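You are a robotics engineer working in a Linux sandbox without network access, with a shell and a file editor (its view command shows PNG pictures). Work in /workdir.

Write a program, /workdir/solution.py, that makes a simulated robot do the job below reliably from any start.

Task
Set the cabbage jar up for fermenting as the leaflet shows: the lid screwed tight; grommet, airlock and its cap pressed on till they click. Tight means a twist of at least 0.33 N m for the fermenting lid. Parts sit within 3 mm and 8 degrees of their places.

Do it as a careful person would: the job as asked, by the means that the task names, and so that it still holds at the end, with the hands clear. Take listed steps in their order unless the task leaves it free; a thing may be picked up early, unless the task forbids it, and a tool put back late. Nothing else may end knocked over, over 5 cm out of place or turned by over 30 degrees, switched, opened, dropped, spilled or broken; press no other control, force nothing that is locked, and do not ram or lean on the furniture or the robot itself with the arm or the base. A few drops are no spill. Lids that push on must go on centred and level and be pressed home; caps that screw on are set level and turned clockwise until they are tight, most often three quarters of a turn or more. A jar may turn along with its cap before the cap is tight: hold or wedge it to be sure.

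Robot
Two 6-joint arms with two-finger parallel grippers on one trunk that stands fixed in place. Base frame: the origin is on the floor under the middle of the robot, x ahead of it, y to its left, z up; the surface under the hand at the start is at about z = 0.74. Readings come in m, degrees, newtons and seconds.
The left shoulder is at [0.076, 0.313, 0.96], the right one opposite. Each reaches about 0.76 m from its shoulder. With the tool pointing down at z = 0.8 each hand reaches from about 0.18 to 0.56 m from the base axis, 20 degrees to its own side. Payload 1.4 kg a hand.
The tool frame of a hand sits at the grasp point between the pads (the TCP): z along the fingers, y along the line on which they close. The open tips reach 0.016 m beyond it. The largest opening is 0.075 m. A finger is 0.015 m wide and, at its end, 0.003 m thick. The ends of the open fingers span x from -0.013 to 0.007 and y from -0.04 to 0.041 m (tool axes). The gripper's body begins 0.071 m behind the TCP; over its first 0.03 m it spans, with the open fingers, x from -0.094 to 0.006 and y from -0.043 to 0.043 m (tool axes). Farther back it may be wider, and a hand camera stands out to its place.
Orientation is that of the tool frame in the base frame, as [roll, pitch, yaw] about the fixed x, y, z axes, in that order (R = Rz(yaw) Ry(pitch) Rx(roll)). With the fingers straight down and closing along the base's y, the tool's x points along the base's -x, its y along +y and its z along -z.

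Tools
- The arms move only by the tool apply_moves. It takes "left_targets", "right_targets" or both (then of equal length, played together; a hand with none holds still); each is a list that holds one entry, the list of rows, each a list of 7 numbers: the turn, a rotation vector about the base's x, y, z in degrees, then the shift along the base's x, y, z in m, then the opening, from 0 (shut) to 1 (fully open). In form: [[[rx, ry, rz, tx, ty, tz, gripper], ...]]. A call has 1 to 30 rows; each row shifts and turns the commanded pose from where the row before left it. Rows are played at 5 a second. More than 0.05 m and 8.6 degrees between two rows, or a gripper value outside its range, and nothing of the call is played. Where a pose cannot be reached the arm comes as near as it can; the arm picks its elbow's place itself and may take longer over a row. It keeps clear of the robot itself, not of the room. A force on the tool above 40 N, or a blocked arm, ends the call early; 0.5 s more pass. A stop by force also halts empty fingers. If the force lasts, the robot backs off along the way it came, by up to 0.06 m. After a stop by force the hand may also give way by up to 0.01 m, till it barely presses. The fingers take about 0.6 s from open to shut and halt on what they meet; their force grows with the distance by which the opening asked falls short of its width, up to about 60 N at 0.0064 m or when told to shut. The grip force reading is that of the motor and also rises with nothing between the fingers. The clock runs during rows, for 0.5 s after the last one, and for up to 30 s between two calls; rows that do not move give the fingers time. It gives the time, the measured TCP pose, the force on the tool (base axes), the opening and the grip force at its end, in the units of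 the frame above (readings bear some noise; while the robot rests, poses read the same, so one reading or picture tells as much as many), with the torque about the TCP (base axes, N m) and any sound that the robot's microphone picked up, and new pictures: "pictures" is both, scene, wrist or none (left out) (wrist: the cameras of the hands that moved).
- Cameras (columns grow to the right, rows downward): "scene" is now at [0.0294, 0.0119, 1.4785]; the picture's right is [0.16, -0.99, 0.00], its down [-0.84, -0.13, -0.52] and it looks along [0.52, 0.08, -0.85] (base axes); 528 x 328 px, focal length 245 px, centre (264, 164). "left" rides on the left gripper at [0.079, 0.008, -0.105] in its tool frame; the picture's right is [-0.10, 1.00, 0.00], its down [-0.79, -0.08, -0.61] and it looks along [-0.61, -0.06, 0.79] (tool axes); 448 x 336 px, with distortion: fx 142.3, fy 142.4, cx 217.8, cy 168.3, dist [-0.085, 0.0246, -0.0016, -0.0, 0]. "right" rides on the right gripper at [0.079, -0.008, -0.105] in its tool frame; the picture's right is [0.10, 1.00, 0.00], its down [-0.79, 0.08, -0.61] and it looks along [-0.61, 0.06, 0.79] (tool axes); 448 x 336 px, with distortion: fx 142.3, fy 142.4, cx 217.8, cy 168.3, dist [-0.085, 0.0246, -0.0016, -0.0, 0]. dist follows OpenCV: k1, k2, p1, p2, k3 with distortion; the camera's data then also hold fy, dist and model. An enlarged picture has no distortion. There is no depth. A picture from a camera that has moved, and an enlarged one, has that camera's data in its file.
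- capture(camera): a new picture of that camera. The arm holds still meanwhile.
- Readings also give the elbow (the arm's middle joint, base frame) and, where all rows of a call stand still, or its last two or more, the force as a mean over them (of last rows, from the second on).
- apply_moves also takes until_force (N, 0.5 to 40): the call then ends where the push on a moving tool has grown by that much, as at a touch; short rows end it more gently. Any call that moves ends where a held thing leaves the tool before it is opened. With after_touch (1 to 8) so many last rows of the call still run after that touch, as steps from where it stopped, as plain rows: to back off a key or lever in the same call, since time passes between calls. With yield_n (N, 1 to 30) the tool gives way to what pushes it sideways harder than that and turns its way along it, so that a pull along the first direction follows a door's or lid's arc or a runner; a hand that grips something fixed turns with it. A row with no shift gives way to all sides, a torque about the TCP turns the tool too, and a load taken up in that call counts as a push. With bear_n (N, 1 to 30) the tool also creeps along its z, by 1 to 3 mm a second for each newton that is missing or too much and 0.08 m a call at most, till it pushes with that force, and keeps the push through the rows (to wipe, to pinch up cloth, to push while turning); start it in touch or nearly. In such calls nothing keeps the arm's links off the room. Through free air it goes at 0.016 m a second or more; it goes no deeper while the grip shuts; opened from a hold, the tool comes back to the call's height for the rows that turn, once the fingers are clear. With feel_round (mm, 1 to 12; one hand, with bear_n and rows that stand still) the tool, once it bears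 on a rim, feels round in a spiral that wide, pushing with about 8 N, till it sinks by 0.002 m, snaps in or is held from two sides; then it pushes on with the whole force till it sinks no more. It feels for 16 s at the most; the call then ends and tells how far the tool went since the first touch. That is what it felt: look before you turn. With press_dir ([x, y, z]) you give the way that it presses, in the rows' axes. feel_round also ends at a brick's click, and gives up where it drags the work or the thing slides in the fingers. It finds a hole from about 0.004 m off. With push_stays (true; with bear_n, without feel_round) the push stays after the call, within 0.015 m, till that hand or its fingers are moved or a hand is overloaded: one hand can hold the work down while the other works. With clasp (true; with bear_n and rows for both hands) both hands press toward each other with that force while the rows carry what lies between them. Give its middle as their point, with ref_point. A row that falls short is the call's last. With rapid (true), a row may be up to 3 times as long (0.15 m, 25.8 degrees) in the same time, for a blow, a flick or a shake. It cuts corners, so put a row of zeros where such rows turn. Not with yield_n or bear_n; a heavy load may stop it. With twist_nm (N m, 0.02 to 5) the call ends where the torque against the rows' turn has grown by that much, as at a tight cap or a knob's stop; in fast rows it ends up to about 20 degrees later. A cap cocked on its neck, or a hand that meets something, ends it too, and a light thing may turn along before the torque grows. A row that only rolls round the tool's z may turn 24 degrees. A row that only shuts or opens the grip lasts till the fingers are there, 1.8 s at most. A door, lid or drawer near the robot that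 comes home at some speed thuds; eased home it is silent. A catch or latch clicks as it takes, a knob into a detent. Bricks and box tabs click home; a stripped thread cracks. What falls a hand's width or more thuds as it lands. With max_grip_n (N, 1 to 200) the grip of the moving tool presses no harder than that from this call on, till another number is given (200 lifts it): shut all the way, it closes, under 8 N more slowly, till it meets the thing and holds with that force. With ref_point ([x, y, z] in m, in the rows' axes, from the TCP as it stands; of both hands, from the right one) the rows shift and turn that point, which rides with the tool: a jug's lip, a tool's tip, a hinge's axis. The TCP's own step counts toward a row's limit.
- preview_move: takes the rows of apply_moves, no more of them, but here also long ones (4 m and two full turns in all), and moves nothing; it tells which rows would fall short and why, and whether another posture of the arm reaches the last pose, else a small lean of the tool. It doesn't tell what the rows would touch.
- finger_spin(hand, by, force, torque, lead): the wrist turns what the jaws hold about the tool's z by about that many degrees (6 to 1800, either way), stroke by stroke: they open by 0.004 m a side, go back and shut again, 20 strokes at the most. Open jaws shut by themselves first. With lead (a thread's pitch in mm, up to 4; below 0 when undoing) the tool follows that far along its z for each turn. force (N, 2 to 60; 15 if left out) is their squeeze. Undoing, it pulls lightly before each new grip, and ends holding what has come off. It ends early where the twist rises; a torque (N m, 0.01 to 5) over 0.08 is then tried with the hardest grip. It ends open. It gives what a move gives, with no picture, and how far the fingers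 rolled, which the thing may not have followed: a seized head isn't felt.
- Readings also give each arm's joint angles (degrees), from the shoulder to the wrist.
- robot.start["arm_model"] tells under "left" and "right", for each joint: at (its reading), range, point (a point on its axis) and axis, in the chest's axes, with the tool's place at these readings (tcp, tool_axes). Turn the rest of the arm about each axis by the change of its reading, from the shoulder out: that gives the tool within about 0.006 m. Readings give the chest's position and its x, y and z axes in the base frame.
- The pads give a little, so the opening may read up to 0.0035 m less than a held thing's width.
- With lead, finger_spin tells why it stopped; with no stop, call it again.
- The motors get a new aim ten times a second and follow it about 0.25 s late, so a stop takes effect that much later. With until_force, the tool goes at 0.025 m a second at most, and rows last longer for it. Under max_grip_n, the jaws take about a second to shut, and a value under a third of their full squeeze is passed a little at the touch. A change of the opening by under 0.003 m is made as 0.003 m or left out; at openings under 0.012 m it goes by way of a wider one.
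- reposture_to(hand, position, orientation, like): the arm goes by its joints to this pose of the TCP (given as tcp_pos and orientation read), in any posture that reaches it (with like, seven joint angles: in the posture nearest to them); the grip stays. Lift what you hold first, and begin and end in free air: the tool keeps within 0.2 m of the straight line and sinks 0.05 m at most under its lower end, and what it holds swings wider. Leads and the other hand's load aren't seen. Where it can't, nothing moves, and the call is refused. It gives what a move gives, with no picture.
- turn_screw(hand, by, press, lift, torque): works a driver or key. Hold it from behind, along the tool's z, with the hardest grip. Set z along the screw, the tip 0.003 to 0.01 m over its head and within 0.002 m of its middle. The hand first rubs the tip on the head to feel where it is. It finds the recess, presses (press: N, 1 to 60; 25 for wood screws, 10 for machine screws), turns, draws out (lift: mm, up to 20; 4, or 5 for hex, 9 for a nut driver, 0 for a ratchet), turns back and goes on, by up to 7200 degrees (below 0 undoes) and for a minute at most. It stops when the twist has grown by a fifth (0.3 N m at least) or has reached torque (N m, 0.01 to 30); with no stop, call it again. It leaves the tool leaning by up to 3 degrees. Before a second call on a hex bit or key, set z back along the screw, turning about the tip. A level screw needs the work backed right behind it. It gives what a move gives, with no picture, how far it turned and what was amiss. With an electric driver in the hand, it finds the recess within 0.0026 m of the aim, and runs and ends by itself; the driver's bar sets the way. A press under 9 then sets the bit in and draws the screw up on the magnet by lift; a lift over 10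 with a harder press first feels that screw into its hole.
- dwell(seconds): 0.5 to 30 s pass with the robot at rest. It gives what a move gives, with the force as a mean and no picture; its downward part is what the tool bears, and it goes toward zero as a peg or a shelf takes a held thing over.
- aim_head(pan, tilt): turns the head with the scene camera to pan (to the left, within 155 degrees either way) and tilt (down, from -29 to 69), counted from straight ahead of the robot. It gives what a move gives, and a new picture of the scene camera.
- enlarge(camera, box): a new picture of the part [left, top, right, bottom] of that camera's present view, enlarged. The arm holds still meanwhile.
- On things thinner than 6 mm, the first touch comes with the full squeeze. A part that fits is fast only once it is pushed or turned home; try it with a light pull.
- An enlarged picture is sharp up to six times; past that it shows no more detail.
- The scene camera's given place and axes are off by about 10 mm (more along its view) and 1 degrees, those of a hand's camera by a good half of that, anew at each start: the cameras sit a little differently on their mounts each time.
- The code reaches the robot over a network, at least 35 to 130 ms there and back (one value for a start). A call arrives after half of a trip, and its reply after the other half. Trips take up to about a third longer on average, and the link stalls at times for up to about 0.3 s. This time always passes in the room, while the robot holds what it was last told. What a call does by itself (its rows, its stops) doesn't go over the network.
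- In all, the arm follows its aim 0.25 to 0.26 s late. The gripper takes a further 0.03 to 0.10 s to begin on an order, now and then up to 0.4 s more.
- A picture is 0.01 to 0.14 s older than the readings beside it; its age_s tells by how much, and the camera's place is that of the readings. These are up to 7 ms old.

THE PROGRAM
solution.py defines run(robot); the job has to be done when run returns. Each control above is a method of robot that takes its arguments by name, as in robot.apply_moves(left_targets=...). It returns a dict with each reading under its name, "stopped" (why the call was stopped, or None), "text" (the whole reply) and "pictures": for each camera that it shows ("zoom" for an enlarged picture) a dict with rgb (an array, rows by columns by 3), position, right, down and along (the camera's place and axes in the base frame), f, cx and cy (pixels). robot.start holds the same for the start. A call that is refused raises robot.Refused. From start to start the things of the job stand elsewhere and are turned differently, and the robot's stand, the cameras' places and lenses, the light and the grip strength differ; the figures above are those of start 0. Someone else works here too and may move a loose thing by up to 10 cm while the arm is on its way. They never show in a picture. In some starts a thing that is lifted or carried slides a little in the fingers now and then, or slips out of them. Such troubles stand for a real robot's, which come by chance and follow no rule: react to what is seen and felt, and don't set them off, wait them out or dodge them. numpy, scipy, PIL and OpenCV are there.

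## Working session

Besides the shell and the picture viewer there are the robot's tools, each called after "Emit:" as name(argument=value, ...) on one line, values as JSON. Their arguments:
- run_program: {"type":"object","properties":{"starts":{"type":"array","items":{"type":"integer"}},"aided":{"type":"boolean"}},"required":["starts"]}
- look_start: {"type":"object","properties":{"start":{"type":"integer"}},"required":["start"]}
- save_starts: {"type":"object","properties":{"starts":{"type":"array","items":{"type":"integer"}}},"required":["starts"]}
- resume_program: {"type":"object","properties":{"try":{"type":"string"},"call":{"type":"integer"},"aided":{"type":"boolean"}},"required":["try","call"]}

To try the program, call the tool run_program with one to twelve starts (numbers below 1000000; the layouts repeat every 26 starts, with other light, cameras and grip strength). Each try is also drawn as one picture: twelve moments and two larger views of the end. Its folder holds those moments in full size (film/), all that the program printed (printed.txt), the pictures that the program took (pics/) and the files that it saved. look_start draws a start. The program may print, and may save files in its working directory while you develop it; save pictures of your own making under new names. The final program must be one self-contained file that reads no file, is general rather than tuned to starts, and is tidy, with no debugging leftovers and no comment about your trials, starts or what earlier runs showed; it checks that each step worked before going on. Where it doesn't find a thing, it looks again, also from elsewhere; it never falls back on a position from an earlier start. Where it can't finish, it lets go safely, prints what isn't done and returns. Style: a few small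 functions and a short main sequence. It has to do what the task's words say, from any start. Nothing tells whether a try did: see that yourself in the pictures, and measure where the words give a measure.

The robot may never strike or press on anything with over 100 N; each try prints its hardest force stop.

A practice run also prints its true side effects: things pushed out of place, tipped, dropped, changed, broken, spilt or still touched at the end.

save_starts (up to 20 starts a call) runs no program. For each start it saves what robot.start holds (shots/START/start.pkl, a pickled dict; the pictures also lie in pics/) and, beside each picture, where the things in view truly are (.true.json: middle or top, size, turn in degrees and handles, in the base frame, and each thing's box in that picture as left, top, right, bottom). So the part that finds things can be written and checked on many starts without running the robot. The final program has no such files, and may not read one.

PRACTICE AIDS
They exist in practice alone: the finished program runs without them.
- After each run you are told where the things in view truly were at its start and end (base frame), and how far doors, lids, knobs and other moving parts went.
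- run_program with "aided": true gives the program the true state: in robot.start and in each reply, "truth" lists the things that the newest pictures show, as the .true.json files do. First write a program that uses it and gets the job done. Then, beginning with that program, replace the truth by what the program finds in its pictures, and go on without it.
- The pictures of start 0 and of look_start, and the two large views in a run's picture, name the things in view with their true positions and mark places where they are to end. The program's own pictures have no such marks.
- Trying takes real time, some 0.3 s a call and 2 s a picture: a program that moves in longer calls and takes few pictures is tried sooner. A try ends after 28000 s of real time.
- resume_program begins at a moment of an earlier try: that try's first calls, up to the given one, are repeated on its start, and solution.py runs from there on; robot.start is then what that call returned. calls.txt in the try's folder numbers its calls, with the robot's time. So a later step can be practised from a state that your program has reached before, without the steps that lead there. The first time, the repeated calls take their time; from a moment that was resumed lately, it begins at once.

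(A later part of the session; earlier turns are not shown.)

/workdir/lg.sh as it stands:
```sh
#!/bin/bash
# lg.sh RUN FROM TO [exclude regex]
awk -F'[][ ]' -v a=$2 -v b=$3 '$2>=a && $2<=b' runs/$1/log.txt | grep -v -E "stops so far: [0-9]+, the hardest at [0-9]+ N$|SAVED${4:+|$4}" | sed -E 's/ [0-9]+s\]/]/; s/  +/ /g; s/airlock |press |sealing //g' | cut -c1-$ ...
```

```bash
cd /workdir; sed -n 5,300p bench.py
```

```text
# ---------------------------------------------------------------- what is known of the work place

WHITE = ((-0.21, 0.26), (-0.23, 0.28), 0.17, 0.1, 2)
BOARD_SIZES = np.array([(0.21, 0.15), (0.21, 0.17)])
LEAFLET_SIZE, LEAFLET_LEAN = (0.04, 0.43), 34 * DEG
HOLDERS = [((-61, 36), Shape((0, 0), (15, 0), (15, 10), (0, 10))), ((20, 36), Shape((0, 0), (5, 0), (5, 12), (0, 12))),
           ((58, -36), Shape((0, 0), (11, 0), (11, 19), (0, 19)))]
WIDE = spread(0.1, 0.1, 30 * DEG)
FAINT_FIT, CLEAR_FIT, PLAIN_FIT = 0.33, 0.5, 0.85
WORK_SPOT = np.array([0.26, -0.01, TABLE])


def box_distance(points, middle, half):
    out = abs(points - middle) - half
    return norm(np.maximum(out, 0), axis=-1) + np.minimum(out.max(-1), 0)


class Bench:
    """Both arms, the head and all things, tied together by one Kalman filter."""

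    def __init__(self, robot):
        self.heard, self.mishaps = [], []  # of the present step: its sounds, and the tool poses that led nowhere
        self.robot, self.arms, self.head = robot, [Arm(robot, side, self.heard) for side in ("left", "right")], Head()
        self.eyes = [*self.arms, self.head]
        doubts = [eye.DOUBT for eye in self.eyes] + [np.array([0.02, 0.02, 0, 0, 0, 0])] * len(THINGS)
        ends = np.cumsum([len(doubt) for doubt in doubts])
        self.slot = {owner: slice(end - len(doubt), end) for owner, doubt, end in zip(self.eyes + THINGS, doubts, ends)}
        self.ignorance = np.diag(np.concatenate(doubts) ** 2)
        self.doubt = self.ignorance.copy()
        self.map_fittings()

    @property
    def clicked(self):
        """Whether a part has been heard to snap home, and not to pop out again."""
        return self.heard[-1:] not in ([], ["pop"])

    def believe(self, thing, T, doubt):
        slot = self.slot[thing]
        self.doubt[slot], self.doubt[:, slot] = 0, 0
        self.doubt[slot, slot], thing.pose = doubt, T
        restack()

    def stand_jar(self, under, doubt):
        """Takes the jar to stand under a pose."""
        self.believe(JAR, pose(np.r_[under[:2, 3], TABLE]), spread(doubt, 0.3 * MM, 0.1 * DEG))

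    def loosen(self, thing, doubt):
        self.doubt[self.slot[thing], self.slot[thing]] += doubt

    def relation(self, eye, thing):
        """How a thing's pose, as an eye sees it, changes with the filter's state; what is home moves with the jar."""
        H, owner = np.zeros((6, len(self.doubt))), JAR if thing.home else thing
        H[:, self.slot[owner]], H[:, self.slot[eye]] = lever(thing.pose[:3, 3] - owner.pose[:3, 3]), -eye.sensitivity(thing.pose[:3, 3])
        return H

    def update(self, H, miss, noise):
        gain = solve(H @ self.doubt @ H.T + noise, H @ self.doubt).T
        keep = np.eye(len(gain)) - gain @ H
        self.doubt = keep @ self.doubt @ keep.T + gain @ noise @ gain.T
        for eye in self.eyes:
            eye.error = eye.error + gain[self.slot[eye]] @ miss
        for thing in THINGS:
            if thing.pose is not None:
                thing.pose = nudged(thing.pose, gain[self.slot[thing]] @ miss)
        restack()

    def surprises(self, eye, thing, found):
        """Whether a fit shows that a thing has been moved; a far miss also casts doubt on all else."""
        H, miss = self.relation(eye, thing), found.miss(thing.pose)
        doubt, shift = H @ self.doubt @ H.T + found.noise, miss[:2]
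        if norm(shift) > (15 if shift @ solve(doubt[:2, :2], shift) > 8 else 36) * MM:
            self.doubt += self.ignorance / 4
            return True
        return miss @ solve(doubt, miss) > 40

    def absorb(self, eye, view, thing, found):
        """Takes a fit in."""
        if thing.pose is None or self.surprises(eye, thing, found):
            if thing is JAR or thing.home:
                self.stand_jar(found.pose, 0.1)
            else:
                self.believe(thing, found.pose, WIDE)
        self.update(self.relation(eye, thing), found.miss(thing.pose), found.noise)
        if not (thing.home or thing in (JAR, RING)):
            points = moved(thing.pose, thing.shape.points)
            gap = (points[:, 2] - self.floor(points)).min()
            if -25 * MM < gap < 15 * MM:
                self.update(np.eye(len(self.doubt))[self.slot[thing]][2:3], np.array([-gap]), np.eye(1) * (2 * MM) ** 2)
        view.camera = eye.camera()

    def look(self, eye, point, size):
        """An enlarged view, size high, of a point."""
        lens, (x, y, z) = eye.lens, moved(inv(eye.camera()), point[None])[0]
        frame = np.array(lens["rgb"].shape[1::-1])
        half = frame * np.clip(size * lens["f"] / z / frame[1], 1 / 6, 1) / 2
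        middle = np.clip([lens["cx"] + lens["f"] * x / z, lens["cy"] + lens["f"] * y / z], half, frame - half)
        box = np.round(np.r_[middle - half, middle + half]).astype(int).tolist()
        view = View(self.robot.enlarge(camera=eye.side, box=box)["pictures"]["zoom"], eye.camera(), eye.wood)
        if eye is self.head:
            for arm in self.arms:
                view.hide(view.hull(moved(arm.tool(), hand_points(arm.gap))[:, None] + block((-0.02, 0.02), (-0.02, 0.02), 0)))
        else:
            for side in (-1, 1):
                view.hide(view.hull(moved(eye.tool(), finger_points(eye.gap, side))))
            joints = np.arange(6) + self.slot[eye].start
            self.doubt[joints, joints] += (0.12 * DEG) ** 2 * min(1, abs(eye.q - eye.last_look).max())
            eye.last_look = eye.q
        return view

    def refit(self, eye, view, thing):
        H = self.relation(eye, thing)
        return fit(view, thing, thing.pose, H @ self.doubt @ H.T + spread(1 * MM, 1 * MM, 1 * DEG))

    def track(self, eye, view, thing):
        """Follows a thing that is about where it is thought to be; tells whether the view bears it out."""
        found = self.refit(eye, view, thing)
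        if found.quality > CLEAR_FIT:
            self.absorb(eye, view, thing, found)
            return True

    def seek(self, eye, view, thing):
        """Looks for the jar, or a thing on it, all round the place where the eye has missed it, and learns from the miss."""
        steps, doubt = np.linspace(-0.1, 0.1, 9), spread(10 * MM, 8 * MM, 3 * DEG)
        fits = sorted((fit(view, thing, T, doubt) for T in pose(block(steps, steps, 0)) @ thing.pose), key=lambda found: found.evidence)
        found = max((fit(view, thing, found.pose, doubt) for found in fits[-4:]), key=lambda found: found.evidence)
        if found.quality > CLEAR_FIT:
            self.doubt += self.ignorance
            self.update(self.relation(eye, thing), found.miss(thing.pose), found.noise)

    def find(self, eye, views, thing):
        """Looks for a thing where it is thought to be and, unless it is plainly there, all over some views."""
        for view in views:
            view.camera = eye.camera()
        fits = [] if thing.pose is None else [(self.refit(eye, view, thing), view, 1.1) for view in views]
        if not any(found.quality > PLAIN_FIT and view.shows(view.pixels(middle_of(thing)), 30) for found, view, _ in fits):
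            fits += [(found, view, 1) for view in views for found in search(view, thing, self.on_table, level_of(thing))]
        fits = [(found, view, favour) for found, view, favour in fits if found.quality > CLEAR_FIT]
        if fits:
            found, view, _ = max(fits, key=lambda entry: entry[0].evidence * entry[2])
            self.absorb(eye, view, thing, found)
            return True

    def on_table(self, point):
        before_leaflet = point[0] < self.leaflet[0] + 0.02 or abs(point[1] - self.leaflet[1]) > LEAFLET_SIZE[1] / 2 + 0.02
        return before_leaflet and 0.17 < point[0] < 0.75 and -0.36 < point[1] < 0.52

    def map_fittings(self):
        """Aims the head and finds the table's colour, the two boards and the foot of the leaflet."""
        head = self.head
        head.lens = self.robot.aim_head(pan=5, tilt=58)["pictures"]["scene"]
        grid = np.stack(np.meshgrid(np.arange(0.2, 0.8, 0.002), np.arange(-0.35, 0.55, 0.002), [BOARD], indexing="ij"), -1)[:, :, 0]
        pixels = View(head.lens, head.camera(), (0, 0)).pixels(grid)
        head.wood = np.median(sample(chroma(head.lens["rgb"]), pixels[:75, 100:-100]), (0, 1))[:2]
        white = sample(View(head.lens, head.camera(), head.wood).likeness(WHITE), pixels)

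        def sheet(size, zone):
            cells = np.round(np.array(size)[::-1] / 0.002).astype(int) | 1
            inside, around = (cv2.boxFilter(white, -1, tuple(cells + extra), normalize=False) for extra in (0, 10))
            return grid[zone][(2 * inside - around)[zone].argmax()][:2]

        x, y = grid[..., 0], grid[..., 1]
        self.boards = [sheet(size, (x < 0.56) & (abs(y - side) < 0.15)) for size, side in zip(BOARD_SIZES, (-0.1, 0.25))]
        back = self.boards[0][0] + BOARD_SIZES[0, 0] / 2
        self.leaflet = sheet(LEAFLET_SIZE, (x > back + 0.02) & (x < back + 0.08)) - (LEAFLET_SIZE[0] / 2, 0)

    def floor(self, points):
        on_board = [(abs(points[:, :2] - middle) < size / 2 - 4 * MM).all(1) for middle, size in zip(self.boards, BOARD_SIZES)]
        return np.where(np.any(on_board, 0), BOARD, TABLE)

    def distances(self, points, supposed):
        """Distance of points from each obstacle in turn; supposed gives things another pose, or none."""
        yield np.min([points[..., 2] - TABLE] + [box_distance(points, np.r_[middle, TABLE], np.r_[size / 2, BOARD - TABLE])
                                                 for middle, size in zip(self.boards, BOARD_SIZES)], 0)
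        leaflet = pose(np.r_[self.leaflet, TABLE], (0, LEAFLET_LEAN, 0))
        yield box_distance(moved(inv(leaflet), points), (0.05, 0, 0.15), (0.05, LEAFLET_SIZE[1] / 2, 0.15))
        for offset, shape in HOLDERS:
            yield shape.distance(points - np.r_[self.boards[0] + np.array(offset) * MM, BOARD])
        for thing in THINGS:
            if (T := supposed.get(thing, thing.pose)) is not None:
                yield thing.shape.distance(moved(inv(T), points))

    def crowding(self, T, points, comfort, supposed):
        """Cost of having points, carried by poses T, near obstacles; 1 at a touch and steep beyond."""
        leeway = 0.04 * np.maximum(norm(points - UP * TIP, axis=1) - 0.02, 0)
        gaps = np.array([(distance - leeway).min(-1) for distance in self.distances(moved(T, points), supposed)])
        return (np.maximum(1 - gaps / comfort, 0) ** 2 + np.maximum(-gaps, 0) / (0.3 * MM)).sum(0)


def seat_pose(thing, height):
    """Pose of a thing with its foot so many mm over that of its base."""
    return pose(WORK_SPOT + UP * height * MM) if thing is JAR else thing.base.pose @ pose(UP * height * MM)


def middle_of(thing):
    return moved(thing.pose, thing.shape.middle[None])[0]


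def on_jar(thing):
    return thing.pose is not None and thing.pose[2, 3] > TABLE + 0.08


def level_of(thing):
    """The height of a thing's foot, if it is the jar or sits on it."""
    return TABLE if thing is JAR else thing.pose[2, 3] if on_jar(thing) else None


def restack():
    for thing in THINGS[1:]:
        if thing.home:
            thing.pose = seat_pose(thing, thing.seat)
```

```bash
cd /workdir; sed -n 4,300p vis.py; cat hooks.py | sed -n 1,150p
```

```text
# ---------------------------------------------------------------- pictures

def camera_pose(picture):
    axes = np.array([picture["right"], picture["down"], picture["along"]]).T
    return pose(picture["position"], Rotation.from_matrix(axes).as_rotvec())


def chroma(rgb):
    """Red and blue against green, and brightness, all as logarithms."""
    level = np.log(cv2.GaussianBlur(rgb.astype(np.float32), (0, 0), 1) + 8)
    return np.dstack([level[..., 0] - level[..., 1], level[..., 2] - level[..., 1], level.mean(2)])


def sample(image, pixels):
    pixels = pixels.astype(np.float32)
    return cv2.remap(image, pixels[..., 0], pixels[..., 1], cv2.INTER_LINEAR, borderMode=cv2.BORDER_REPLICATE)


class View:
    """A picture, with its camera's pose and the table's colour as that camera sees it."""

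    def __init__(self, picture, camera, wood):
        self.rgb, self.camera, self.f = picture["rgb"], camera, picture["f"]
        self.centre = np.array([picture["cx"], picture["cy"]]) - 0.5
        self.size = np.array(self.rgb.shape[1::-1])
        self.hidden = np.zeros(self.rgb.shape[:2], np.float32)
        fine, coarse = (cv2.GaussianBlur(self.rgb.astype(np.float32) + 25, (0, 0), blur) for blur in (0.8, 6))
        self.slopes = [slope / coarse for slope in np.gradient(fine, axis=(1, 0))]
        self.colours = chroma(self.rgb) - np.float32([*wood, 0])
        table = norm(self.colours[..., :2] - np.float32(wood) / 5, axis=2) < 0.13
        self.colours[..., 2] -= np.median(self.colours[table, 2] if table.mean() > 0.05 else self.colours[..., 2])

    def pixels(self, points):
        local = (points - self.camera[:3, 3]) @ self.camera[:3, :3]
        return self.centre + self.f * local[..., :2] / np.maximum(local[..., 2:], 0.01)

    def ray(self, pixel):
        return unit(self.camera[:3, :3] @ np.r_[(pixel - self.centre) / self.f, 1])

    def point(self, pixel, height):
        ray = self.ray(pixel)
        return self.camera[:3, 3] + ray * (height - self.camera[2, 3]) / ray[2]

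    def scale(self, point):
        return self.f / ((point - self.camera[:3, 3]) @ self.camera[:3, 2])

    def shows(self, pixels, margin=4):
        return ((pixels > margin) & (pixels < self.size - margin)).all(-1)

    @lru_cache(32)
    def likeness(self, colour, glare=0):
        pale, deep, tolerance, least, most = colour
        tint, light, span = self.colours[..., :2] - np.float32(pale), self.colours[..., 2], np.float32(deep) - np.float32(pale)
        off = (norm(tint - (tint @ span / (span @ span)).clip(0, 1)[..., None] * span, axis=2) / tolerance) ** 2
        return 1 / (1 + (off + ((light - light.clip(least, most + glare)) / 0.15) ** 2) ** 3)

    def silhouette(self, shape, T):
        mask = np.zeros(self.hidden.shape, np.uint8)
        a = np.round(self.pixels(moved(T, shape.mesh))).astype(np.int32)
        b = np.roll(a, -1, 0)
        for patch in np.stack([a[:, :-1], a[:, 1:], b[:, 1:], b[:, :-1]], 2).reshape(-1, 4, 2):
            cv2.fillConvexPoly(mask, patch, 1)
        return mask

    def hull(self, points):
        outline = cv2.convexHull(self.pixels(points.reshape(-1, 3)).astype(np.int32))
        return cv2.fillConvexPoly(np.zeros(self.hidden.shape, np.uint8), outline, 1)

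    def spill(self, thing, T):
        """How much of a thing's colour shows just outside its outline at a pose."""
        inner, outer = (cv2.dilate(self.hull(moved(T, thing.shape.mesh)), np.ones((size, size))) for size in (7, 21))
        return self.likeness(thing.colour)[outer > inner].sum() / (1 + (outer > inner).sum())

    def hide(self, mask):
        self.hidden = np.maximum(self.hidden, cv2.dilate(mask, np.ones((9, 9))))


class OutOfSight(Exception):
    pass


class Edges:
    """The edges of a shape at a pose, and those that a view shows across them within reach pixels."""

    def __init__(self, view, thing, T, reach):
        shape, eye = thing.shape, moved(inv(T), view.camera[None, :3, 3])[0]
        points, tangents, weight = shape.edges(eye, 4 * norm(eye - shape.middle) / view.f)
        if len(points) < 12:
            raise OutOfSight
        points = moved(T, points)
        pixels = view.pixels(points)
        along = unit(view.pixels(points + 1e-4 * tangents @ T[:3, :3].T) - pixels)
        keep = view.shows(pixels) & (sample(view.hidden, pixels[None])[0] == 0)
        for other in (LID, GROMMET, BODY, CAP):
            if other.home and other is not thing:
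                keep &= ~other.shape.hides(moved(inv(other.pose), points), (inv(other.pose) @ view.camera)[:3, 3])
        if keep.sum() < 12:
            raise OutOfSight
        self.points, self.pixels, along, self.weight = points[keep], pixels[keep], along[keep], weight[keep]
        across = along[:, ::-1] * [1, -1]
        local = (self.points - view.camera[:3, 3]) @ view.camera[:3, :3]
        shift = np.c_[across, -(across * local[:, :2]).sum(1) / local[:, 2]] * view.f / local[:, 2:] @ view.camera[:3, :3].T
        self.motion = np.c_[shift, np.cross(self.points - T[:3, 3], shift)]
        self.steps = np.arange(-reach, reach + 0.1, 0.5)
        line = self.pixels[:, None] + self.steps[:, None] * across[:, None]
        dx, dy = (sum(sample(slope, line + k * along[:, None]) for k in (-1.5, 0, 1.5)) / 3 for slope in view.slopes)
        crossing, running = (((dx * d[:, None, :1] + dy * d[:, None, 1:]) ** 2).sum(2) for d in (across, along))
        before, after = np.roll(crossing, 1, 1), np.roll(crossing, -1, 1)
        power = np.maximum(crossing - 2 * running, 0) * (crossing > np.maximum(before, after))
        power[:, [0, -1]] = 0
        likeness = view.likeness(thing.colour, 0.4 * thing.home)
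        own = 1 if thing is JAR else np.maximum(*(sample(likeness, line + k * across[:, None]) for k in (-3, 3)))
        self.strength = power / (power + thing.contrast ** 2) * (0.35 + 0.65 * own) * (sample(view.hidden, line) == 0)
        self.offset = self.steps + 0.25 * np.clip((before - after) / np.minimum(before - 2 * crossing + after, -1e-9), -1, 1)

    def support(self, changes, blur):
        """How well the picture bears the edges out after each of these small changes of pose."""
        near = np.exp(-0.5 * ((self.steps[:, None] - self.steps) / blur) ** 2)
        table = np.sqrt(np.minimum(self.strength ** 2 @ near ** 2, 1))
        at = np.clip(2 * (changes @ self.motion.T - self.steps[0]) + 0.5, 0, len(self.steps) - 1).astype(int)
        return table[np.arange(len(table)), at]

    def pull(self, change, blur):
        """Information matrix and gradient with which the picture's edges pull on the pose."""
        miss = self.offset - (self.motion @ change)[:, None]
        share = self.strength * np.exp(-0.5 * (miss / blur) ** 2)
        share *= (self.weight / (share.sum(1) + 0.1) / (4 * blur ** 2))[:, None]
        return self.motion.T @ (self.motion * share.sum(1)[:, None]), self.motion.T @ (share * miss).sum(1)


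@dataclass
class Fit:
    pose: np.ndarray
    quality: float = 0        # share of the outline that the picture bears out
    evidence: float = 0       # for telling one pose from another
    rest: np.ndarray = None   # further change of pose that the picture alone asks for
    noise: np.ndarray = None  # covariance of the pose that the picture alone gives

    def miss(self, T):
        return twist(T, spun_like(self.pose, T)) + self.rest


def fit(view, thing, expected, doubt):
    """Fits a thing's edges to a view, near the expected pose; doubt is that pose's covariance."""
    T, firmness = expected, inv(doubt)
    middle = moved(T, thing.shape.middle[None])[0]
    A = lever(middle - T[:3, 3])[:3]
    far = np.clip(2.5 * np.trace(A @ doubt @ A.T) ** 0.5 * view.scale(middle), 24, 80) // 1
    for reach, blur, scatter in ((far, far / 9, 1), (24, 3.5, 15 / far), (16, 2.5, 8 / far), (8, 1.5, 2 / far), (4, 1, 0)):
        try:
            edges = Edges(view, thing, T, reach)
        except OutOfSight:
            return Fit(expected)
        sofar = twist(expected, T)
        changes = RANDOM.multivariate_normal(np.zeros(6), doubt, 1500, method="cholesky")
        changes *= scatter * np.linspace(0, 1.5, len(changes))[:, None] ** 0.5
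        cost = ((changes + sofar) @ firmness * (changes + sofar)).sum(1)
        change = changes[np.argmax(edges.support(changes, blur) @ edges.weight - 1.5 * cost)]
        for _ in range(5):
            information, gradient = edges.pull(change, blur)
            change = change + solve(information + firmness, gradient - firmness @ (sofar + change))
        T = nudged(T, change)
    support = edges.support(change[None], 1.3)[0]
    noise = inv(information + inv(spread(0.1, 0.1, 3)))
    centre = edges.points.mean(0)
    sight = centre - view.camera[:3, 3]
    floor = spread(0.3 * MM, 0.3 * MM, 0.7 * DEG) * (max(1, norm(sight) / 0.25) * (3 if thing is JAR else 1)) ** 2
    floor[:3, :3] += np.outer(sight, sight) * 0.005 ** 2
    A = lever(T[:3, 3] - centre)
    return Fit(T, np.average(support, weights=edges.weight ** 3), (support - 0.4) @ edges.weight * (1 - 0.9 * view.spill(thing, T)),
               noise @ edges.pull(change, 1)[1], noise + A @ floor @ A.T)


def rest_turns(thing):
    """The ways in which a thing may come to rest on the table."""
    tilts = {0: 1, 16: 6, **({62: 12, 78: 16, 90: 24, 102: 16} if thing.lies else {})}
    return np.concatenate([leaning(tilt * DEG, np.arange(n) * 2 * np.pi / n) for tilt, n in tilts.items()])


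def search(view, thing, allowed, level=None):
    """Looks where allowed(point) holds for a thing, upright at a level or anyhow on the table; gives a list of the best fit, if any."""
    shape = thing.core or thing.shape
    floor, turns = (level, pose()[None]) if level else ((TABLE + BOARD) / 2, rest_turns(thing))
    likeness = view.likeness(thing.colour) * (1 - view.hidden)
    width = np.clip(view.scale(view.point(view.size / 2, floor + shape.middle[2])) * shape.radius, 3, 100)
    blobs = cv2.GaussianBlur(likeness, (0, 0), 0.6 * width) - 0.7 * cv2.GaussianBlur(likeness, (0, 0), 1.5 * width)
    peaks = np.argwhere((blobs == cv2.dilate(blobs, np.ones((int(width), int(width))))) & (blobs > 0.04))[:, ::-1]
    peaks = [p for p in sorted(peaks, key=lambda p: -blobs[p[1], p[0]]) if allowed(view.point(p, floor + shape.middle[2]))]
    guesses = [guess for peak in peaks[:3] for guess in overlaps(view, thing, turns, floor, peak, int(width))]
    guesses.sort(key=lambda guess: -guess[0] - 0.1 * (tilt_of(guess[1]) < DEG))
    starts = [T for overlap, T in guesses[:16] if overlap > max(0.3, guesses[0][0] - 0.2)]
    fits = []
    for _ in range(2):
        for T in starts:
            A, ray = lever(-T[:3, :3] @ thing.shape.middle), np.r_[unit(T[:3, 3] - view.camera[:3, 3]), 0, 0, 0]
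            doubt = spread(2 * MM + shape.radius / 12, 3 * MM, 7 * DEG) + np.outer(ray, ray) * (9 * MM) ** 2
            fits.append(fit(view, thing, T, A @ doubt @ A.T))
        fits.sort(key=lambda found: -found.evidence)
        starts = [found.pose for found in fits[:4]] + [shape.flipped(found.pose) for found in fits[:2] if tilt_of(found.pose) > 70 * DEG]
    return fits[:1]


def overlaps(view, thing, turns, floor, peak, reach):
    """For each way of resting near a pixel, the best overlap of silhouette and colour, and its pose."""
    core, likeness = thing.core or thing.shape, view.likeness(thing.colour) * (1 - view.hidden)
    padded, seen = (np.pad(image, reach) for image in (likeness, 1 - view.hidden))
    for turn in turns:
        height = moved(thing.shape.resting(turn, np.zeros(3), floor), core.middle[None])[0, 2]
        mask = view.silhouette(core, thing.shape.resting(turn, view.point(peak, height), floor))
        if not mask.any():
            continue
        rim = cv2.dilate(mask, np.ones((reach // 3 * 2 + 1,) * 2))
        x, y, w, h = cv2.boundingRect(rim)
        inside, around, area = (cv2.matchTemplate(image[y:y + h + 2 * reach, x:x + w + 2 * reach],
                                                  part[y:y + h, x:x + w].astype(np.float32), cv2.TM_CCORR)
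                                for image, part in ((padded, mask), (padded, rim - mask), (seen, mask)))
        _, overlap, _, shift = cv2.minMaxLoc(inside / (np.maximum(area, 0.7 * mask.sum()) + 1.5 * around))
        yield overlap, thing.shape.resting(turn, view.point(peak + shift - reach, height), floor)

import pickle as _pk, time as _tm, dataclasses
np.set_printoptions(precision=1,suppress=True,linewidth=220,floatmode='fixed')
NAMES=dict(zip(THINGS,['cabbage jar','press disc','stoneware weight','sealing ring','fermenting lid','rubber grommet','airlock body','airlock float','airlock cap']))
class _D: truth={};n=0;t=0;log=[];views=[];t0=_tm.time();f=open('log.txt','w');short=[];settles=[]
def P(*a): print('[%d %.0fs]'%(_D.n,_D.t),*a,file=_D.f,flush=True)
_print=print
def print(*a,**k):
    if k:return _print(*a,**k)
    _print('[%d]'%_D.n,*a);P('!!',*a)
class Spy:
    def __init__(s,robot): s.r=robot;s.start=robot.start;s.Refused=robot.Refused;_D.truth.update({t['name']:t for t in robot.start.get('truth',[])})
    def __getattr__(s,name):
        def call(**k):
            _D.n+=1;r=getattr(s.r,name)(**k)
            for t in r.get('truth',[]):
                o=_D.truth.get(t['name'])
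                if o and t['name'] in NAMES.values() and norm(np.subtract(t['centre'],o['centre']))>0.008 and max(t['centre'][2],o['centre'][2])<(0.785 if 'jar' not in t['name'] else 0.82):P('  MOVED',t['name'],o['centre'],t['centre'])
            _D.t=r.get('t',_D.t);_D.truth.update({t['name']:t for t in r.get('truth',[])})
            tail=[l for l in r['text'].split('head pan')[-1].split('\n')[1:] if 'so far' not in l] if 'head pan' in r['text'] else []
            extra=[l for l in r['text'].split('\n') if 'sound' in l or 'heard' in l or 'microphone' in l]
            if (tail or extra) and name not in('aim_head',):P('   >>',name,' | '.join(dict.fromkeys(tail+extra))[:300])
            return r
        return call
def terr(thing,T=None):
    t=_D.truth.get(NAMES[thing]);T=thing.pose if T is None else T
    if not t:return 'at %s tilt %.1f'%(moved(T,thing.shape.middle[None])[0]*1000,tilt_of(T)/DEG)
    return 'err %s tilt %.1f/%.0f'%((moved(T,thing.shape.middle[None])[0]-t['centre'])*1000,tilt_of(T)/DEG,t['tilt'])
def rel(thing):
    t=_D.truth.get(NAMES[thing]);j=_D.truth.get(NAMES[JAR])
    return '' if not t else 'TRUE rel %s foot %.0f tilt %.0f'%((np.array(t['centre'][:2])-j['centre'][:2])*1000,(t['centre'][2]-thing.shape.height/2-TABLE)*1000,t['tilt'])
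_look=Bench.look
def look(s,eye,point,size):
    v=_look(s,eye,point,size);v.rec=dict(n=_D.n,side=eye.side,rgb=cv2.imencode('.png',v.rgb)[1],f=v.f,cx=v.centre[0]+.5,cy=v.centre[1]+.5,camera=v.camera.copy(),wood=eye.wood,truth=dict(_D.truth),fits=[],
        q=getattr(eye,'q',None),gap=getattr(eye,'gap',None),tool=eye.tool() if eye is not s.head else None,leaflet=s.leaflet,held=getattr(getattr(eye,'held',None),'name',None),things=[(t.pose,t.home) for t in THINGS]);_D.views.append(v.rec);return v
Bench.look=look
_absorb=Bench.absorb
def absorb(s,eye,view,thing,found):
    before=thing.pose;cam=view.camera.copy();_absorb(s,eye,view,thing,found)
    d=twist(before,spun_like(thing.pose,before)) if before is not None else np.zeros(6)
    if eye is not s.head or norm(d[:3])>0.012 or before is None or found.quality<0.6:P('  see',eye.side,thing.name,'q %.2f'%found.quality,'step %.1f'%(norm(d[:3])*1000),terr(thing))
Bench.absorb=absorb
_fit=fit
def fit(view,thing,expected,doubt):
    f=_fit(view,thing,expected,doubt)
    if hasattr(view,'rec') and not getattr(_D,'searching',0) and f.quality>0:view.rec['fits'].append(dict(kind='fit',name=thing.name,camera=view.camera.copy(),expected=expected,doubt=doubt,pose=f.pose,q=f.quality,hidden=np.packbits(view.hidden>0)))
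    return f
_search=search
def search(view,thing,allowed,level=None):
    _D.searching=1
    try:f=_search(view,thing,allowed,level)
    finally:_D.searching=0
    view.rec['fits']+=[dict(kind='search',name=thing.name,camera=view.camera.copy(),pose=g.pose,q=g.quality,hidden=np.packbits(view.hidden>0)) for g in f];return f
_route=route
def route(bench,thing):
    t=_tm.time();r0=_route(bench,thing);r=[r0[0],r0[2],r0[1],r0[3]];h=inv(thing.pose)@r[2]
    P('route',thing.name,r[0].side,'tilt %.0f'%np.degrees(np.arctan2(-h[2,0],-h[2,2])),'grip',r[1].height,r[1].beyond,'q',r[0].joints(r[2])[0]/DEG,'spare',None if r[3] is None else r[3][:3,2],'%.1fs'%(_tm.time()-t));return r0
_sight=sight
def sight(bench,arm,marks=()):
    h0=arm.in_hand;r=_sight(bench,arm,marks);th=arm.held;d=twist(h0,spun_like(arm.in_hand,h0));T=arm.tool()@arm.in_hand
    P('sight',th.name,'q',*['%.2f'%f['q'] for f in _D.views[-1]['fits']],'moved',d[:3]*1000,'%.1f deg'%(norm(d[3:])/DEG),'tilt %.1f'%(tilt_of(T)/DEG),*(['off',(inv(th.base.pose)@T)[:3,3]*1000,rel(th)] if marks else []));return r
def save(bench,tag):
    st=dict(doubt=bench.doubt,boards=bench.boards,leaflet=bench.leaflet,things=[{k:v for k,v in vars(t).items() if k in('pose','home')} for t in THINGS],
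        eyes=[{k:({a:(b if a!='rgb' else b.shape) for a,b in v.items()} if k=='lens' else v.name if isinstance(v,Thing) else v) for k,v in vars(e).items() if k not in('robot','reply')} for e in bench.eyes],n=_D.n)
    _pk.dump(st,open('state_%s.pkl'%tag,'wb'));P('SAVED',tag)
def restore(robot,st):
    b=Bench.__new__(Bench);b.robot=robot;b.arms=[Arm.__new__(Arm),Arm.__new__(Arm)];b.head=Head();b.eyes=[*b.arms,b.head]
    for e,d in zip(b.eyes,st['eyes']):
        e.play=np.outer((-1,1),Arm.PLAY);e.reply=robot.start;vars(e).update(d);e.robot=robot;e.lens['rgb']=np.zeros(e.lens['rgb'],np.uint8)
        if d.get('held'):e.held=[t for t in THINGS if t.name==d['held']][0]
    sizes=[len(e.DOUBT) for e in b.eyes]+[6]*len(THINGS);ends=np.cumsum(sizes);b.slot={o:slice(e-n,e) for o,n,e in zip(b.eyes+THINGS,sizes,ends)}
    b.ignorance=np.diag(np.concatenate([e.DOUBT for e in b.eyes]+[np.array([0.02,0.02,0,0,0,0])]*len(THINGS))**2);b.mishaps=[];b.heard=b.arms[0].heard=b.arms[1].heard=[];b.doubt,b.boards,b.leaflet=st['doubt'],st['boards'],st['leaflet']
    for t,d in zip(THINGS,st['things']):vars(t).update(d)
    _D.n=st['n'];return b
def guarded(f):
    def run(robot):
        try:f(Spy(robot))
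        except Exception:
            import traceback;print(traceback.format_exc()[-900:])
        finally:[_pk.dump(_D.views[i:i+80],open('views_%03d.pkl'%i,'wb')) for i in range(0,len(_D.views),80)];print('real %.0f s, %d views, settle %.1f'%(_tm.time()-_D.t0,len(_D.views),np.mean(_D.settles or [0])))
    return run
_follow=Arm.follow
_lagf=open('lags.txt','w')
def follow(s,path,push=0,**o):
    q0=s.q.copy();_follow(s,path,push,**o)
    f=UP*(s.held.weight if s.held else 0);lag=s.command-s.q-f@s.chain(s.q)[1][:3]/s.STIFFNESS
    if not push:_print(_D.n,s.side[0],len(path),*['%.2f'%x for x in np.r_[q0,path[-1]-q0,s.q-q0,lag]/DEG],file=_lagf,flush=True)
    else:P('  push %.0f'%push,'f',s.reply[s.side+'_contact_force'],'t',s.reply[s.side+'_wrist_torque'],'z %.1f'%((s.tool()[2,3]-TABLE)*1000),'q5 %.0f'%(s.q[5]/DEG),'gap %.1f'%(s.gap*1000))
Arm.follow=follow
_settle=Arm.settle
def settle(s,T,tolerance=0.6*MM,point=np.zeros(3)):
    n=_D.n;_settle(s,T,tolerance,point);m=lever(T[:3,:3]@point)@twist(s.tool(),T)
    _D.settles.append(_D.n-n)
    if _D.n-n>=12:P('  settle unconverged',m[:3]*1000,m[3:]/DEG)
Arm.settle=settle
_off=off_seat
def off_seat(thing,T,*a):
    r=_off(thing,T,*a)
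    if on_jar(thing) and _D.n!=getattr(_D,'ln',0):_D.ln=_D.n;P('seated',thing.name,'%.1f'%r,(inv(seat_pose(thing,0))@T)[:3,3]*1000,'tilt %.1f'%(tilt_of(T)/DEG),rel(thing))
    return r
_assemble=assemble
def assemble(bench,thing):
    P('##',thing.name,'disc',rel(DISC)[9:],'weight',rel(WEIGHT)[9:],'jar',_D.truth.get('cabbage jar',{}).get('centre'));save(bench,thing.name.split()[-1]);return _assemble(bench,thing)
_grasp=grasp
def grasp(bench,arm,thing,grip,T):
    try:_grasp(bench,arm,thing,grip,T)
    finally:P('grasp',arm.side,thing.name,'gap %.1f'%(arm.gap*1000))
_let=let_go
def let_go(bench,arm):
    th=arm.held
    if th is not JAR and arm.held_pose()[2,3]>0.82:
        if DEEP and th in LOOSE_FITS:arm.robot.capture(camera=arm.side)
        P('let go',th.name,(inv(th.base.pose)@arm.held_pose())[:3,3]*1000,rel(th) if DEEP else '')
    _let(bench,arm)
DEEP=True;CALL=0
_barred=Arm.is_barred
def is_barred(s,T,rise):
    r=_barred(s,T,rise)
    if r:P('  barred',s.side,s.joints(T)[0]/DEG)
    return r
Arm.is_barred=is_barred
_enters=enters
def enters(bench,arm,nudge):
    r=_enters(bench,arm,nudge)
    if not r:
        arm.robot.capture(camera=arm.side);P('CAUGHT',arm.held.name,nudge,(inv(arm.held.base.pose)@arm.held_pose())[:3,3]*1000,rel(arm.held))
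    return r
_seek=Bench.seek
def seek(s,eye,view,thing):
    a=inv(eye.camera())@thing.pose;_D.searching=1;_seek(s,eye,view,thing);_D.searching=0;P('SEEK',thing.name,((inv(eye.camera())@thing.pose)-a)[:3,3]*1000,terr(thing))
Bench.seek=seek
_drag=Arm.drag
def drag(s,shift):
    n=_D.n;T=s.tool();_drag(s,shift);P('drag',shift*1000,'got',twist(T,s.tool())[:3]*1000,_D.n-n,s.reply[s.side+'_contact_force'])
Arm.drag=drag
_fasten=fasten
def fasten(bench,thing):
    if thing in(LID,GROMMET,BODY,CAP):save(bench,'f'+thing.name.split()[-1])
    _fasten(bench,thing)
_run=run
run=guarded(_run)
def resumed(robot):
    b=restore(robot,STATE)
    if CALL:
        _D.n=CALL
        for a in b.arms:a.read(robot.start);a.opening=a.gap;a.reset()
    for thing in THINGS:
        if not thing.home and not assemble(b,thing):print('FAILED',thing.name);break
    for arm in b.arms:free_hand(b,arm);park(b,arm)
```

```bash
cd /workdir; grep -n -i "float" runs/041_start50/log.txt | head -3; W=170 ./lg.sh 041_start50 600 830 | head -120
```

```text
10:[24 29s]   see scene airlock float q 0.87 step 0.0 err [  4.3 -13.8   0.2] tilt 89.4/90
232:[582 1065s] ## airlock float disc [-1.0  0.0] foot 100 tilt 0 weight [-1.0  1.0] foot 104 tilt 0 jar [0.258, -0.005, 0.811]
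233:[582 1065s] SAVED float
[601] see right float q 0.82 step 32.1 err [ 4.3 -18.7 0.2] tilt 90.3/90
[601] see right float q 0.79 step 0.2 err [ 4.4 -18.6 0.4] tilt 89.3/90
[603] see right float q 0.75 step 36.2 err [ 4.6 -18.1 0.2] tilt 90.2/90
[603] see right float q 0.73 step 0.1 err [ 4.6 -18.1 0.3] tilt 89.6/90
[606] grasp right float gap 23.8
[608] sight float q 0.55 0.68 moved [-5.4 -0.6 3.2] 3.5 deg tilt 91.3
[612] push 0 f [-2.0, -0.7, 1.3] t [-0.02, 0.05, -0.02] z 44.9 q5 57 gap 23.8
[613] push 2 f [-0.1, 0.4, 0.5] t [0.01, -0.01, -0.01] z 39.1 q5 58 gap 23.8
[615] MOVED float [0.308, -0.175, 0.767] [0.308, -0.177, 0.758]
[630] see right float q 0.84 step 0.9 err [-3.4 -9.4 -0.3] tilt 1.5/180
[631] route float right tilt 16 grip 31 4 q [ 28.8 15.3 136.2 21.5 105.1 70.8] spare None 3.6s
[634] see right float q 0.84 step 0.7 err [-3.8 -9.0 -0.1] tilt 1.2/180
[636] see right float q 0.82 step 2.0 err [ -2.9 -10.5 0.1] tilt 1.8/180
[642] grasp right float gap 22.8
[644] sight float q 0.81 0.82 moved [1.0 0.7 0.7] 1.7 deg tilt 1.0
[647] see right lid q 0.82 step 1.1 err [ 2.2 -7.9 -0.1] tilt 0.0/0
[647] see right body q 0.72 step 2.8 err [ 2.6 -5.0 -0.2] tilt 0.0/0
[647] sight float q 0.91 0.91 0.82 0.72 moved [0.1 0.3 0.0] 0.8 deg tilt 1.6 off [ -3.0 0.2 112.2] TRUE rel [-3.0 -2.0] foot 270 tilt 179
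[651] see right lid q 0.78 step 0.5 err [ 2.2 -5.5 -0.1] tilt 0.0/0
[651] see right body q 0.74 step 0.7 err [ 2.4 -4.8 -0.2] tilt 0.0/0
[651] sight float q 0.92 0.92 0.78 0.74 moved [ 0.0 -0.2 -0.1] 0.6 deg tilt 2.2 off [-0.9 -2.1 95.2] TRUE rel [-3.0 -5.0] foot 254 tilt 177
[655] see right lid q 0.78 step 0.7 err [ 1.7 -5.1 -0.1] tilt 0.0/0
[655] see right body q 0.75 step 0.4 err [ 2.0 -5.4 -0.2] tilt 0.0/0
[655] sight float q 0.92 0.91 0.78 0.75 moved [ 0.1 -0.1 -0.3] 0.5 deg tilt 1.7 off [ 0.1 1.3 89.0] TRUE rel [-1.0 -1.0] foot 248 tilt 178
[659] push 0 f [-0.9, -1.1, 1.6] t [-0.04, 0.0, 0.0] z 275.5 q5 12 gap 22.8
[667] see right lid q 0.71 step 0.5 err [ 2.0 -5.8 -0.1] tilt 0.0/0
[667] see right body q 0.71 step 0.4 err [ 2.3 -6.0 -0.2] tilt 0.1/0
[671] let go float [ 0.5 1.1 60.7] TRUE rel [-1.0 0.0] foot 234 tilt 179
[680] see right float q 0.83 step 32.0 err [ 4.2 -4.3 -1.3] tilt 1.2/180
[680] see right lid q 0.77 step 0.6 err [ 2.8 -6.3 -0.1] tilt 0.1/0
[680] see right body q 0.73 step 0.2 err [ 2.7 -6.1 -0.2] tilt 0.1/0
[680] seated float inf [-0.3 2.1 74.9] tilt 1.2 TRUE rel [-2.0 0.0] foot 234 tilt 180
[681] route float right tilt 16 grip 31 4 q [56.5 11.1 83.4 66.5 90.9 10.0] spare None 1.9s
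[684] see right float q 0.85 step 0.8 err [ 3.7 -4.7 -0.8] tilt 1.0/180
[686] see right float q 0.88 step 0.6 err [ 3.2 -5.0 -0.6] tilt 1.0/180
[691] grasp right float gap 22.8
[691] seated float inf [-0.9 1.7 75.6] tilt 1.0 TRUE rel [-2.0 0.0] foot 234 tilt 180
[693] sight float q 0.90 0.90 moved [-1.0 0.5 -0.3] 0.4 deg tilt 2.1
[696] see right lid q 0.84 step 1.4 err [ 3.2 -7.8 -0.1] tilt 0.1/0
[696] see right body q 0.79 step 0.7 err [ 3.3 -7.0 -0.2] tilt 0.1/0
[696] sight float q 0.87 0.87 0.84 0.79 moved [ 0.2 -0.1 0.2] 1.5 deg tilt 2.2 off [ -2.2 -0.5 111.5] TRUE rel [-2.0 -2.0] foot 270 tilt 178
[700] see right lid q 0.79 step 0.4 err [ 3.1 -7.4 -0.0] tilt 0.1/0
[700] see right body q 0.83 step 0.6 err [ 2.9 -6.8 -0.2] tilt 0.1/0
[700] sight float q 0.89 0.89 0.79 0.83 moved [ 0.3 -0.2 -0.4] 0.3 deg tilt 2.2 off [ 0.0 -0.9 95.4] TRUE rel [-1.0 -3.0] foot 255 tilt 177
[705] see right lid q 0.80 step 0.5 err [ 2.6 -7.3 -0.0] tilt 0.1/0
[705] see right body q 0.83 step 0.6 err [ 2.8 -6.7 -0.2] tilt 0.1/0
[705] sight float q 0.90 0.90 0.80 0.83 moved [ 0.0 -0.1 -0.2] 0.6 deg tilt 1.9 off [ 0.1 0.4 89.0] TRUE rel [-1.0 -2.0] foot 248 tilt 178
[706] push 0 f [-0.3, -1.8, 2.1] t [-0.03, 0.01, 0.02] z 277.3 q5 -4 gap 22.8
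[717] !! float: the arm does not get where it is sent
[718] seated float inf [ 4.6 7.8 67.7] tilt 2.7 TRUE rel [2.0 2.0] foot 235 tilt 170
[720] sight float q 0.85 0.92 moved [ 4.2 0.7 -10.1] 12.3 deg tilt 14.8
[723] push 0 f [-0.1, 0.0, 0.6] t [-0.03, 0.02, -0.01] z 36.7 q5 -50 gap 22.8
[724] push 2 f [-3.7, -1.4, 3.2] t [-0.03, 0.06, -0.03] z 36.1 q5 -50 gap 22.8
[739] see right float q 0.82 step 1.4 err [ -7.0 -10.4 -2.0] tilt 0.8/165
[740] route float left tilt 24 grip 31 4 q [ 60.2 62.6 54.5 51.1 69.1 -57.1] spare None 3.3s
[745] see left float q 0.79 step 0.1 err [ -6.7 -10.1 -2.1] tilt 1.7/165
[747] see left float q 0.80 step 0.4 err [ -6.5 -10.5 -2.0] tilt 1.0/165
[751] grasp left float gap 23.8
[753] sight float q 0.91 0.93 moved [-1.2 -0.2 0.9] 3.4 deg tilt 2.8
[756] see left lid q 0.64 step 3.4 err [ 5.6 -3.5 -0.0] tilt 0.1/0
[756] see left body q 0.86 step 1.7 err [ 4.7 -4.9 -0.2] tilt 0.1/0
[756] sight float q 0.87 0.84 0.64 0.86 moved [-0.3 -0.0 0.2] 0.9 deg tilt 2.2 off [ -1.5 -1.9 117.0] TRUE rel [-3.0 1.0] foot 277 tilt 177
[758] see left lid q 0.85 step 1.4 err [ 4.5 -3.6 -0.0] tilt 0.1/0
[758] see left body q 0.87 step 1.8 err [ 3.8 -5.3 -0.2] tilt 0.1/0
[758] sight float q 0.86 0.88 0.85 0.87 moved [-0.2 -0.0 0.2] 0.1 deg tilt 2.9 off [ 2.2 0.8 97.6] TRUE rel [0.0 5.0] foot 258 tilt 177
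[760] see left lid q 0.88 step 0.3 err [ 3.7 -5.0 -0.0] tilt 0.1/0
[760] see left body q 0.86 step 0.5 err [ 3.7 -5.5 -0.2] tilt 0.1/0
[760] sight float q 0.88 0.88 0.88 0.86 moved [ 0.8 0.1 -0.7] 3.2 deg tilt 2.0 off [ 0.5 1.0 88.9] TRUE rel [-1.0 3.0] foot 249 tilt 179
[765] push 0 f [-1.1, 1.1, 2.0] t [0.0, -0.01, 0.0] z 273.5 q5 -4 gap 23.8
[774] !! float: the arm does not get where it is sent
[776] sight float q 0.22 0.57 moved [-19.2 -3.2 5.5] 22.7 deg tilt 19.0
[779] push 0 f [-2.5, 1.0, 1.5] t [-0.05, 0.03, 0.05] z 49.6 q5 -2 gap 23.1
[780] MOVED float [0.292, 0.187, 0.78] [0.286, 0.19, 0.771]
[780] push 2 f [-0.6, 0.4, 0.2] t [0.03, 0.0, -0.01] z 41.1 q5 -2 gap 23.1
[782] MOVED float [0.286, 0.19, 0.771] [0.273, 0.2, 0.758]
[792] see scene float q 0.88 step 19.3 err [ 8.0 -1.7 0.4] tilt 1.4/180
[796] see left float q 0.88 step 3.0 err [ 6.7 -4.4 0.3] tilt 1.7/180
[797] route float left tilt 16 grip 31 4 q [ 23.2 14.4 138.4 32.2 74.6 -97.8] spare None 17.5s
[800] see left float q 0.74 step 0.9 err [ 7.5 -4.1 0.2] tilt 1.5/180
[802] see left float q 0.73 step 0.6 err [ 7.2 -4.5 0.3] tilt 1.3/180
[804] grasp left float gap 23.8
[806] sight float q 0.83 0.90 moved [-1.2 -0.1 2.4] 1.5 deg tilt 3.2
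[810] see left lid q 0.81 step 0.9 err [ 2.5 -4.9 0.0] tilt 0.1/0
[810] see left body q 0.71 step 4.3 err [ 6.1 -7.2 -0.1] tilt 0.1/0
[810] sight float q 0.80 0.79 0.81 0.71 moved [ 0.3 -0.3 -0.9] 2.0 deg tilt 2.6 off [ -4.5 1.2 112.2] TRUE rel [-6.0 2.0] foot 272 tilt 179
[812] see left lid q 0.81 step 0.3 err [ 6.2 -7.6 0.1] tilt 0.0/0
[812] see left body q 0.76 step 0.3 err [ 6.2 -7.3 -0.1] tilt 0.0/0
[812] sight float q 0.81 0.82 0.81 0.76 moved [-0.0 0.2 0.1] 0.6 deg tilt 1.9 off [ 1.5 -0.2 95.4] TRUE rel [-1.0 1.0] foot 255 tilt 175
[816] see left lid q 0.76 step 0.6 err [ 5.7 -6.9 0.1] tilt 0.0/0
[816] see left body q 0.75 step 0.8 err [ 6.4 -7.2 -0.1] tilt 0.0/0
[816] sight float q 0.80 0.80 0.76 0.75 moved [ 0.0 -0.1 -0.1] 0.4 deg tilt 1.4 off [-0.6 -0.4 89.0] TRUE rel [-4.0 1.0] foot 249 tilt 176
[825] push 0 f [-0.9, 0.6, 1.1] t [0.03, 0.04, -0.02] z 275.4 q5 26 gap 23.8
```

```bash
cd /workdir; W=170 ./lg.sh 041_start50 582 603; echo; grep -n "## airlock float" runs/041_start31/log.txt; n=$(grep "## airlock float" runs/041_start31/log.txt | sed -E 's/\[([0-9]+).*/\1/'); W=170 ./lg.sh 041_start31 $n $((n+50)); cat show.py; cat off.py
```

```text
[582] ## float disc [-1.0 0.0] foot 100 tilt 0 weight [-1.0 1.0] foot 104 tilt 0 jar [0.258, -0.005, 0.811]
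[597] see right float q 0.74 step 2.2 err [ 2.7 -13.8 0.3] tilt 89.7/90
[597] see right float q 0.72 step 0.4 err [ 2.9 -14.1 0.3] tilt 90.7/90
[598] route float right tilt -60 grip 31 4 q [ 22.0 66.6 54.2 30.2 108.7 58.2] spare [0.0 0.2 1.0] 18.2s
[601] see right float q 0.82 step 32.1 err [ 4.3 -18.7 0.2] tilt 90.3/90
[601] see right float q 0.79 step 0.2 err [ 4.4 -18.6 0.4] tilt 89.3/90
[603] see right float q 0.75 step 36.2 err [ 4.6 -18.1 0.2] tilt 90.2/90
[603] see right float q 0.73 step 0.1 err [ 4.6 -18.1 0.3] tilt 89.6/90

243:[580 960s] ## airlock float disc [1.0 0.0] foot 100 tilt 0 weight [0.0 0.0] foot 104 tilt 0 jar [0.262, -0.009, 0.811]
[580] ## float disc [1.0 0.0] foot 100 tilt 0 weight [0.0 0.0] foot 104 tilt 0 jar [0.262, -0.009, 0.811]
[595] see right float q 0.65 step 1.7 err [-0.7 4.8 -0.2] tilt 61.4/61
[596] route float right tilt 105 grip 31 4 q [ 25.1 62.6 65.3 12.2 109.2 17.2] spare [ 0.7 -0.7 0.0] 37.6s
[599] see right float q 0.66 step 0.7 err [-0.0 4.8 -0.4] tilt 61.5/61
[601] see right float q 0.68 step 1.6 err [ 1.4 5.0 -0.3] tilt 60.6/61
[603] grasp right float gap 23.5
[605] sight float q 0.76 0.77 moved [-1.5 0.6 0.3] 0.7 deg tilt 61.1
[608] MOVED float [0.295, -0.184, 0.783] [0.306, -0.179, 0.755]
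[608] push 0 f [-2.8, -1.5, 0.9] t [0.02, 0.05, 0.01] z 20.0 q5 68 gap 23.5
[609] push 2 f [0.5, 0.5, -0.3] t [-0.02, 0.01, 0.02] z 18.7 q5 68 gap 23.5
[623] barred right [ 52.0 16.8 131.7 38.1 130.3 98.4]
[627] see right float q 0.72 step 0.6 err [-0.5 1.3 -1.4] tilt 90.2/89
[627] see right float q 0.72 step 0.2 err [-0.5 1.3 -1.3] tilt 90.0/89
[628] barred right [ 49.7 27.6 134.9 24.5 135.1 96.9]
[629] barred right [ 49.7 27.6 134.9 24.5 135.1 96.9]
[630] barred right [ 49.7 27.6 134.9 24.5 135.1 96.9]
import sys
from dev import *
ims=[]
for a in sys.argv[3:]:
    run,ns=a.split(':');R=recs(run)
    for n in ns.split(','):
        lo,hi=(n.split('-')*2)[:2] if '-' in n else (n,n)
        ims+=[shot(r,float(sys.argv[2])) for r in R if int(lo)<=r['n']<=int(hi)]
grid(ims,int(sys.argv[1]));print(len(ims))
import sys,os,pickle
os.makedirs('/tmp/w',exist_ok=True)
os.system('cat geo.py parts.py vis.py arm.py bench.py plan.py job.py hooks.py | grep -v -E "^from (geo|parts|vis|arm|bench|plan|job) import" > /tmp/w/s.py');os.chdir('/tmp/w');exec(compile(open('s.py').read(),'s.py','exec'));os.chdir('/workdir')
print=_print
class Rob:start={};Refused=KeyError
def load(run,tag):return restore(Rob(),pickle.load(open(f'runs/{run}/state_{tag}.pkl','rb')))
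```

```bash
cd /workdir; W=170 ./lg.sh 041_start31 631 700 barred | head -40; grep -c barred runs/041_start*/log.txt; python show.py 3 0.9 041_start50:597,601,630 041_start31:595,627,662-664
```

```text
[636] route float right tilt -90 grip 31 4 q [ 20.3 24.6 130.7 25.4 90.1 65.2] spare [-0.7 0.7 0.0] 43.0s
[639] see right float q 0.76 step 36.6 err [-0.7 1.8 -0.1] tilt 89.6/89
[639] see right float q 0.74 step 0.6 err [-0.5 1.8 -0.0] tilt 91.5/89
[641] see right float q 0.79 step 36.5 err [-0.1 2.9 0.3] tilt 89.5/89
[641] see right float q 0.77 step 0.5 err [0.2 2.8 0.3] tilt 93.1/89
[643] grasp right float gap 24.0
[645] sight float q 0.87 0.91 moved [-2.5 0.7 1.1] 0.8 deg tilt 93.9
[648] MOVED float [0.3, -0.181, 0.783] [0.296, -0.182, 0.753]
[648] push 0 f [0.2, 0.3, 3.5] t [-0.09, 0.02, -0.02] z 23.6 q5 65 gap 24.0
[649] push 2 f [-2.9, -0.3, 5.3] t [-0.01, -0.03, 0.04] z 21.7 q5 65 gap 24.0
[662] see scene float q 0.82 step 36.1 err [0.9 0.6 0.1] tilt 90.2/89
[668] see right float q 0.69 step 1.4 err [ 0.4 2.1 -0.2] tilt 90.0/89
[668] see right float q 0.70 step 0.2 err [ 0.6 2.0 -0.1] tilt 90.2/89
runs/041_start31/log.txt:83
runs/041_start37/log.txt:0
runs/041_start42/log.txt:0
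runs/041_start43/log.txt:7
runs/041_start44/log.txt:0
runs/041_start45/log.txt:0
runs/041_start48/log.txt:1
runs/041_start50/log.txt:1
runs/041_start51/log.txt:0
runs/041_start66/log.txt:1
6
```

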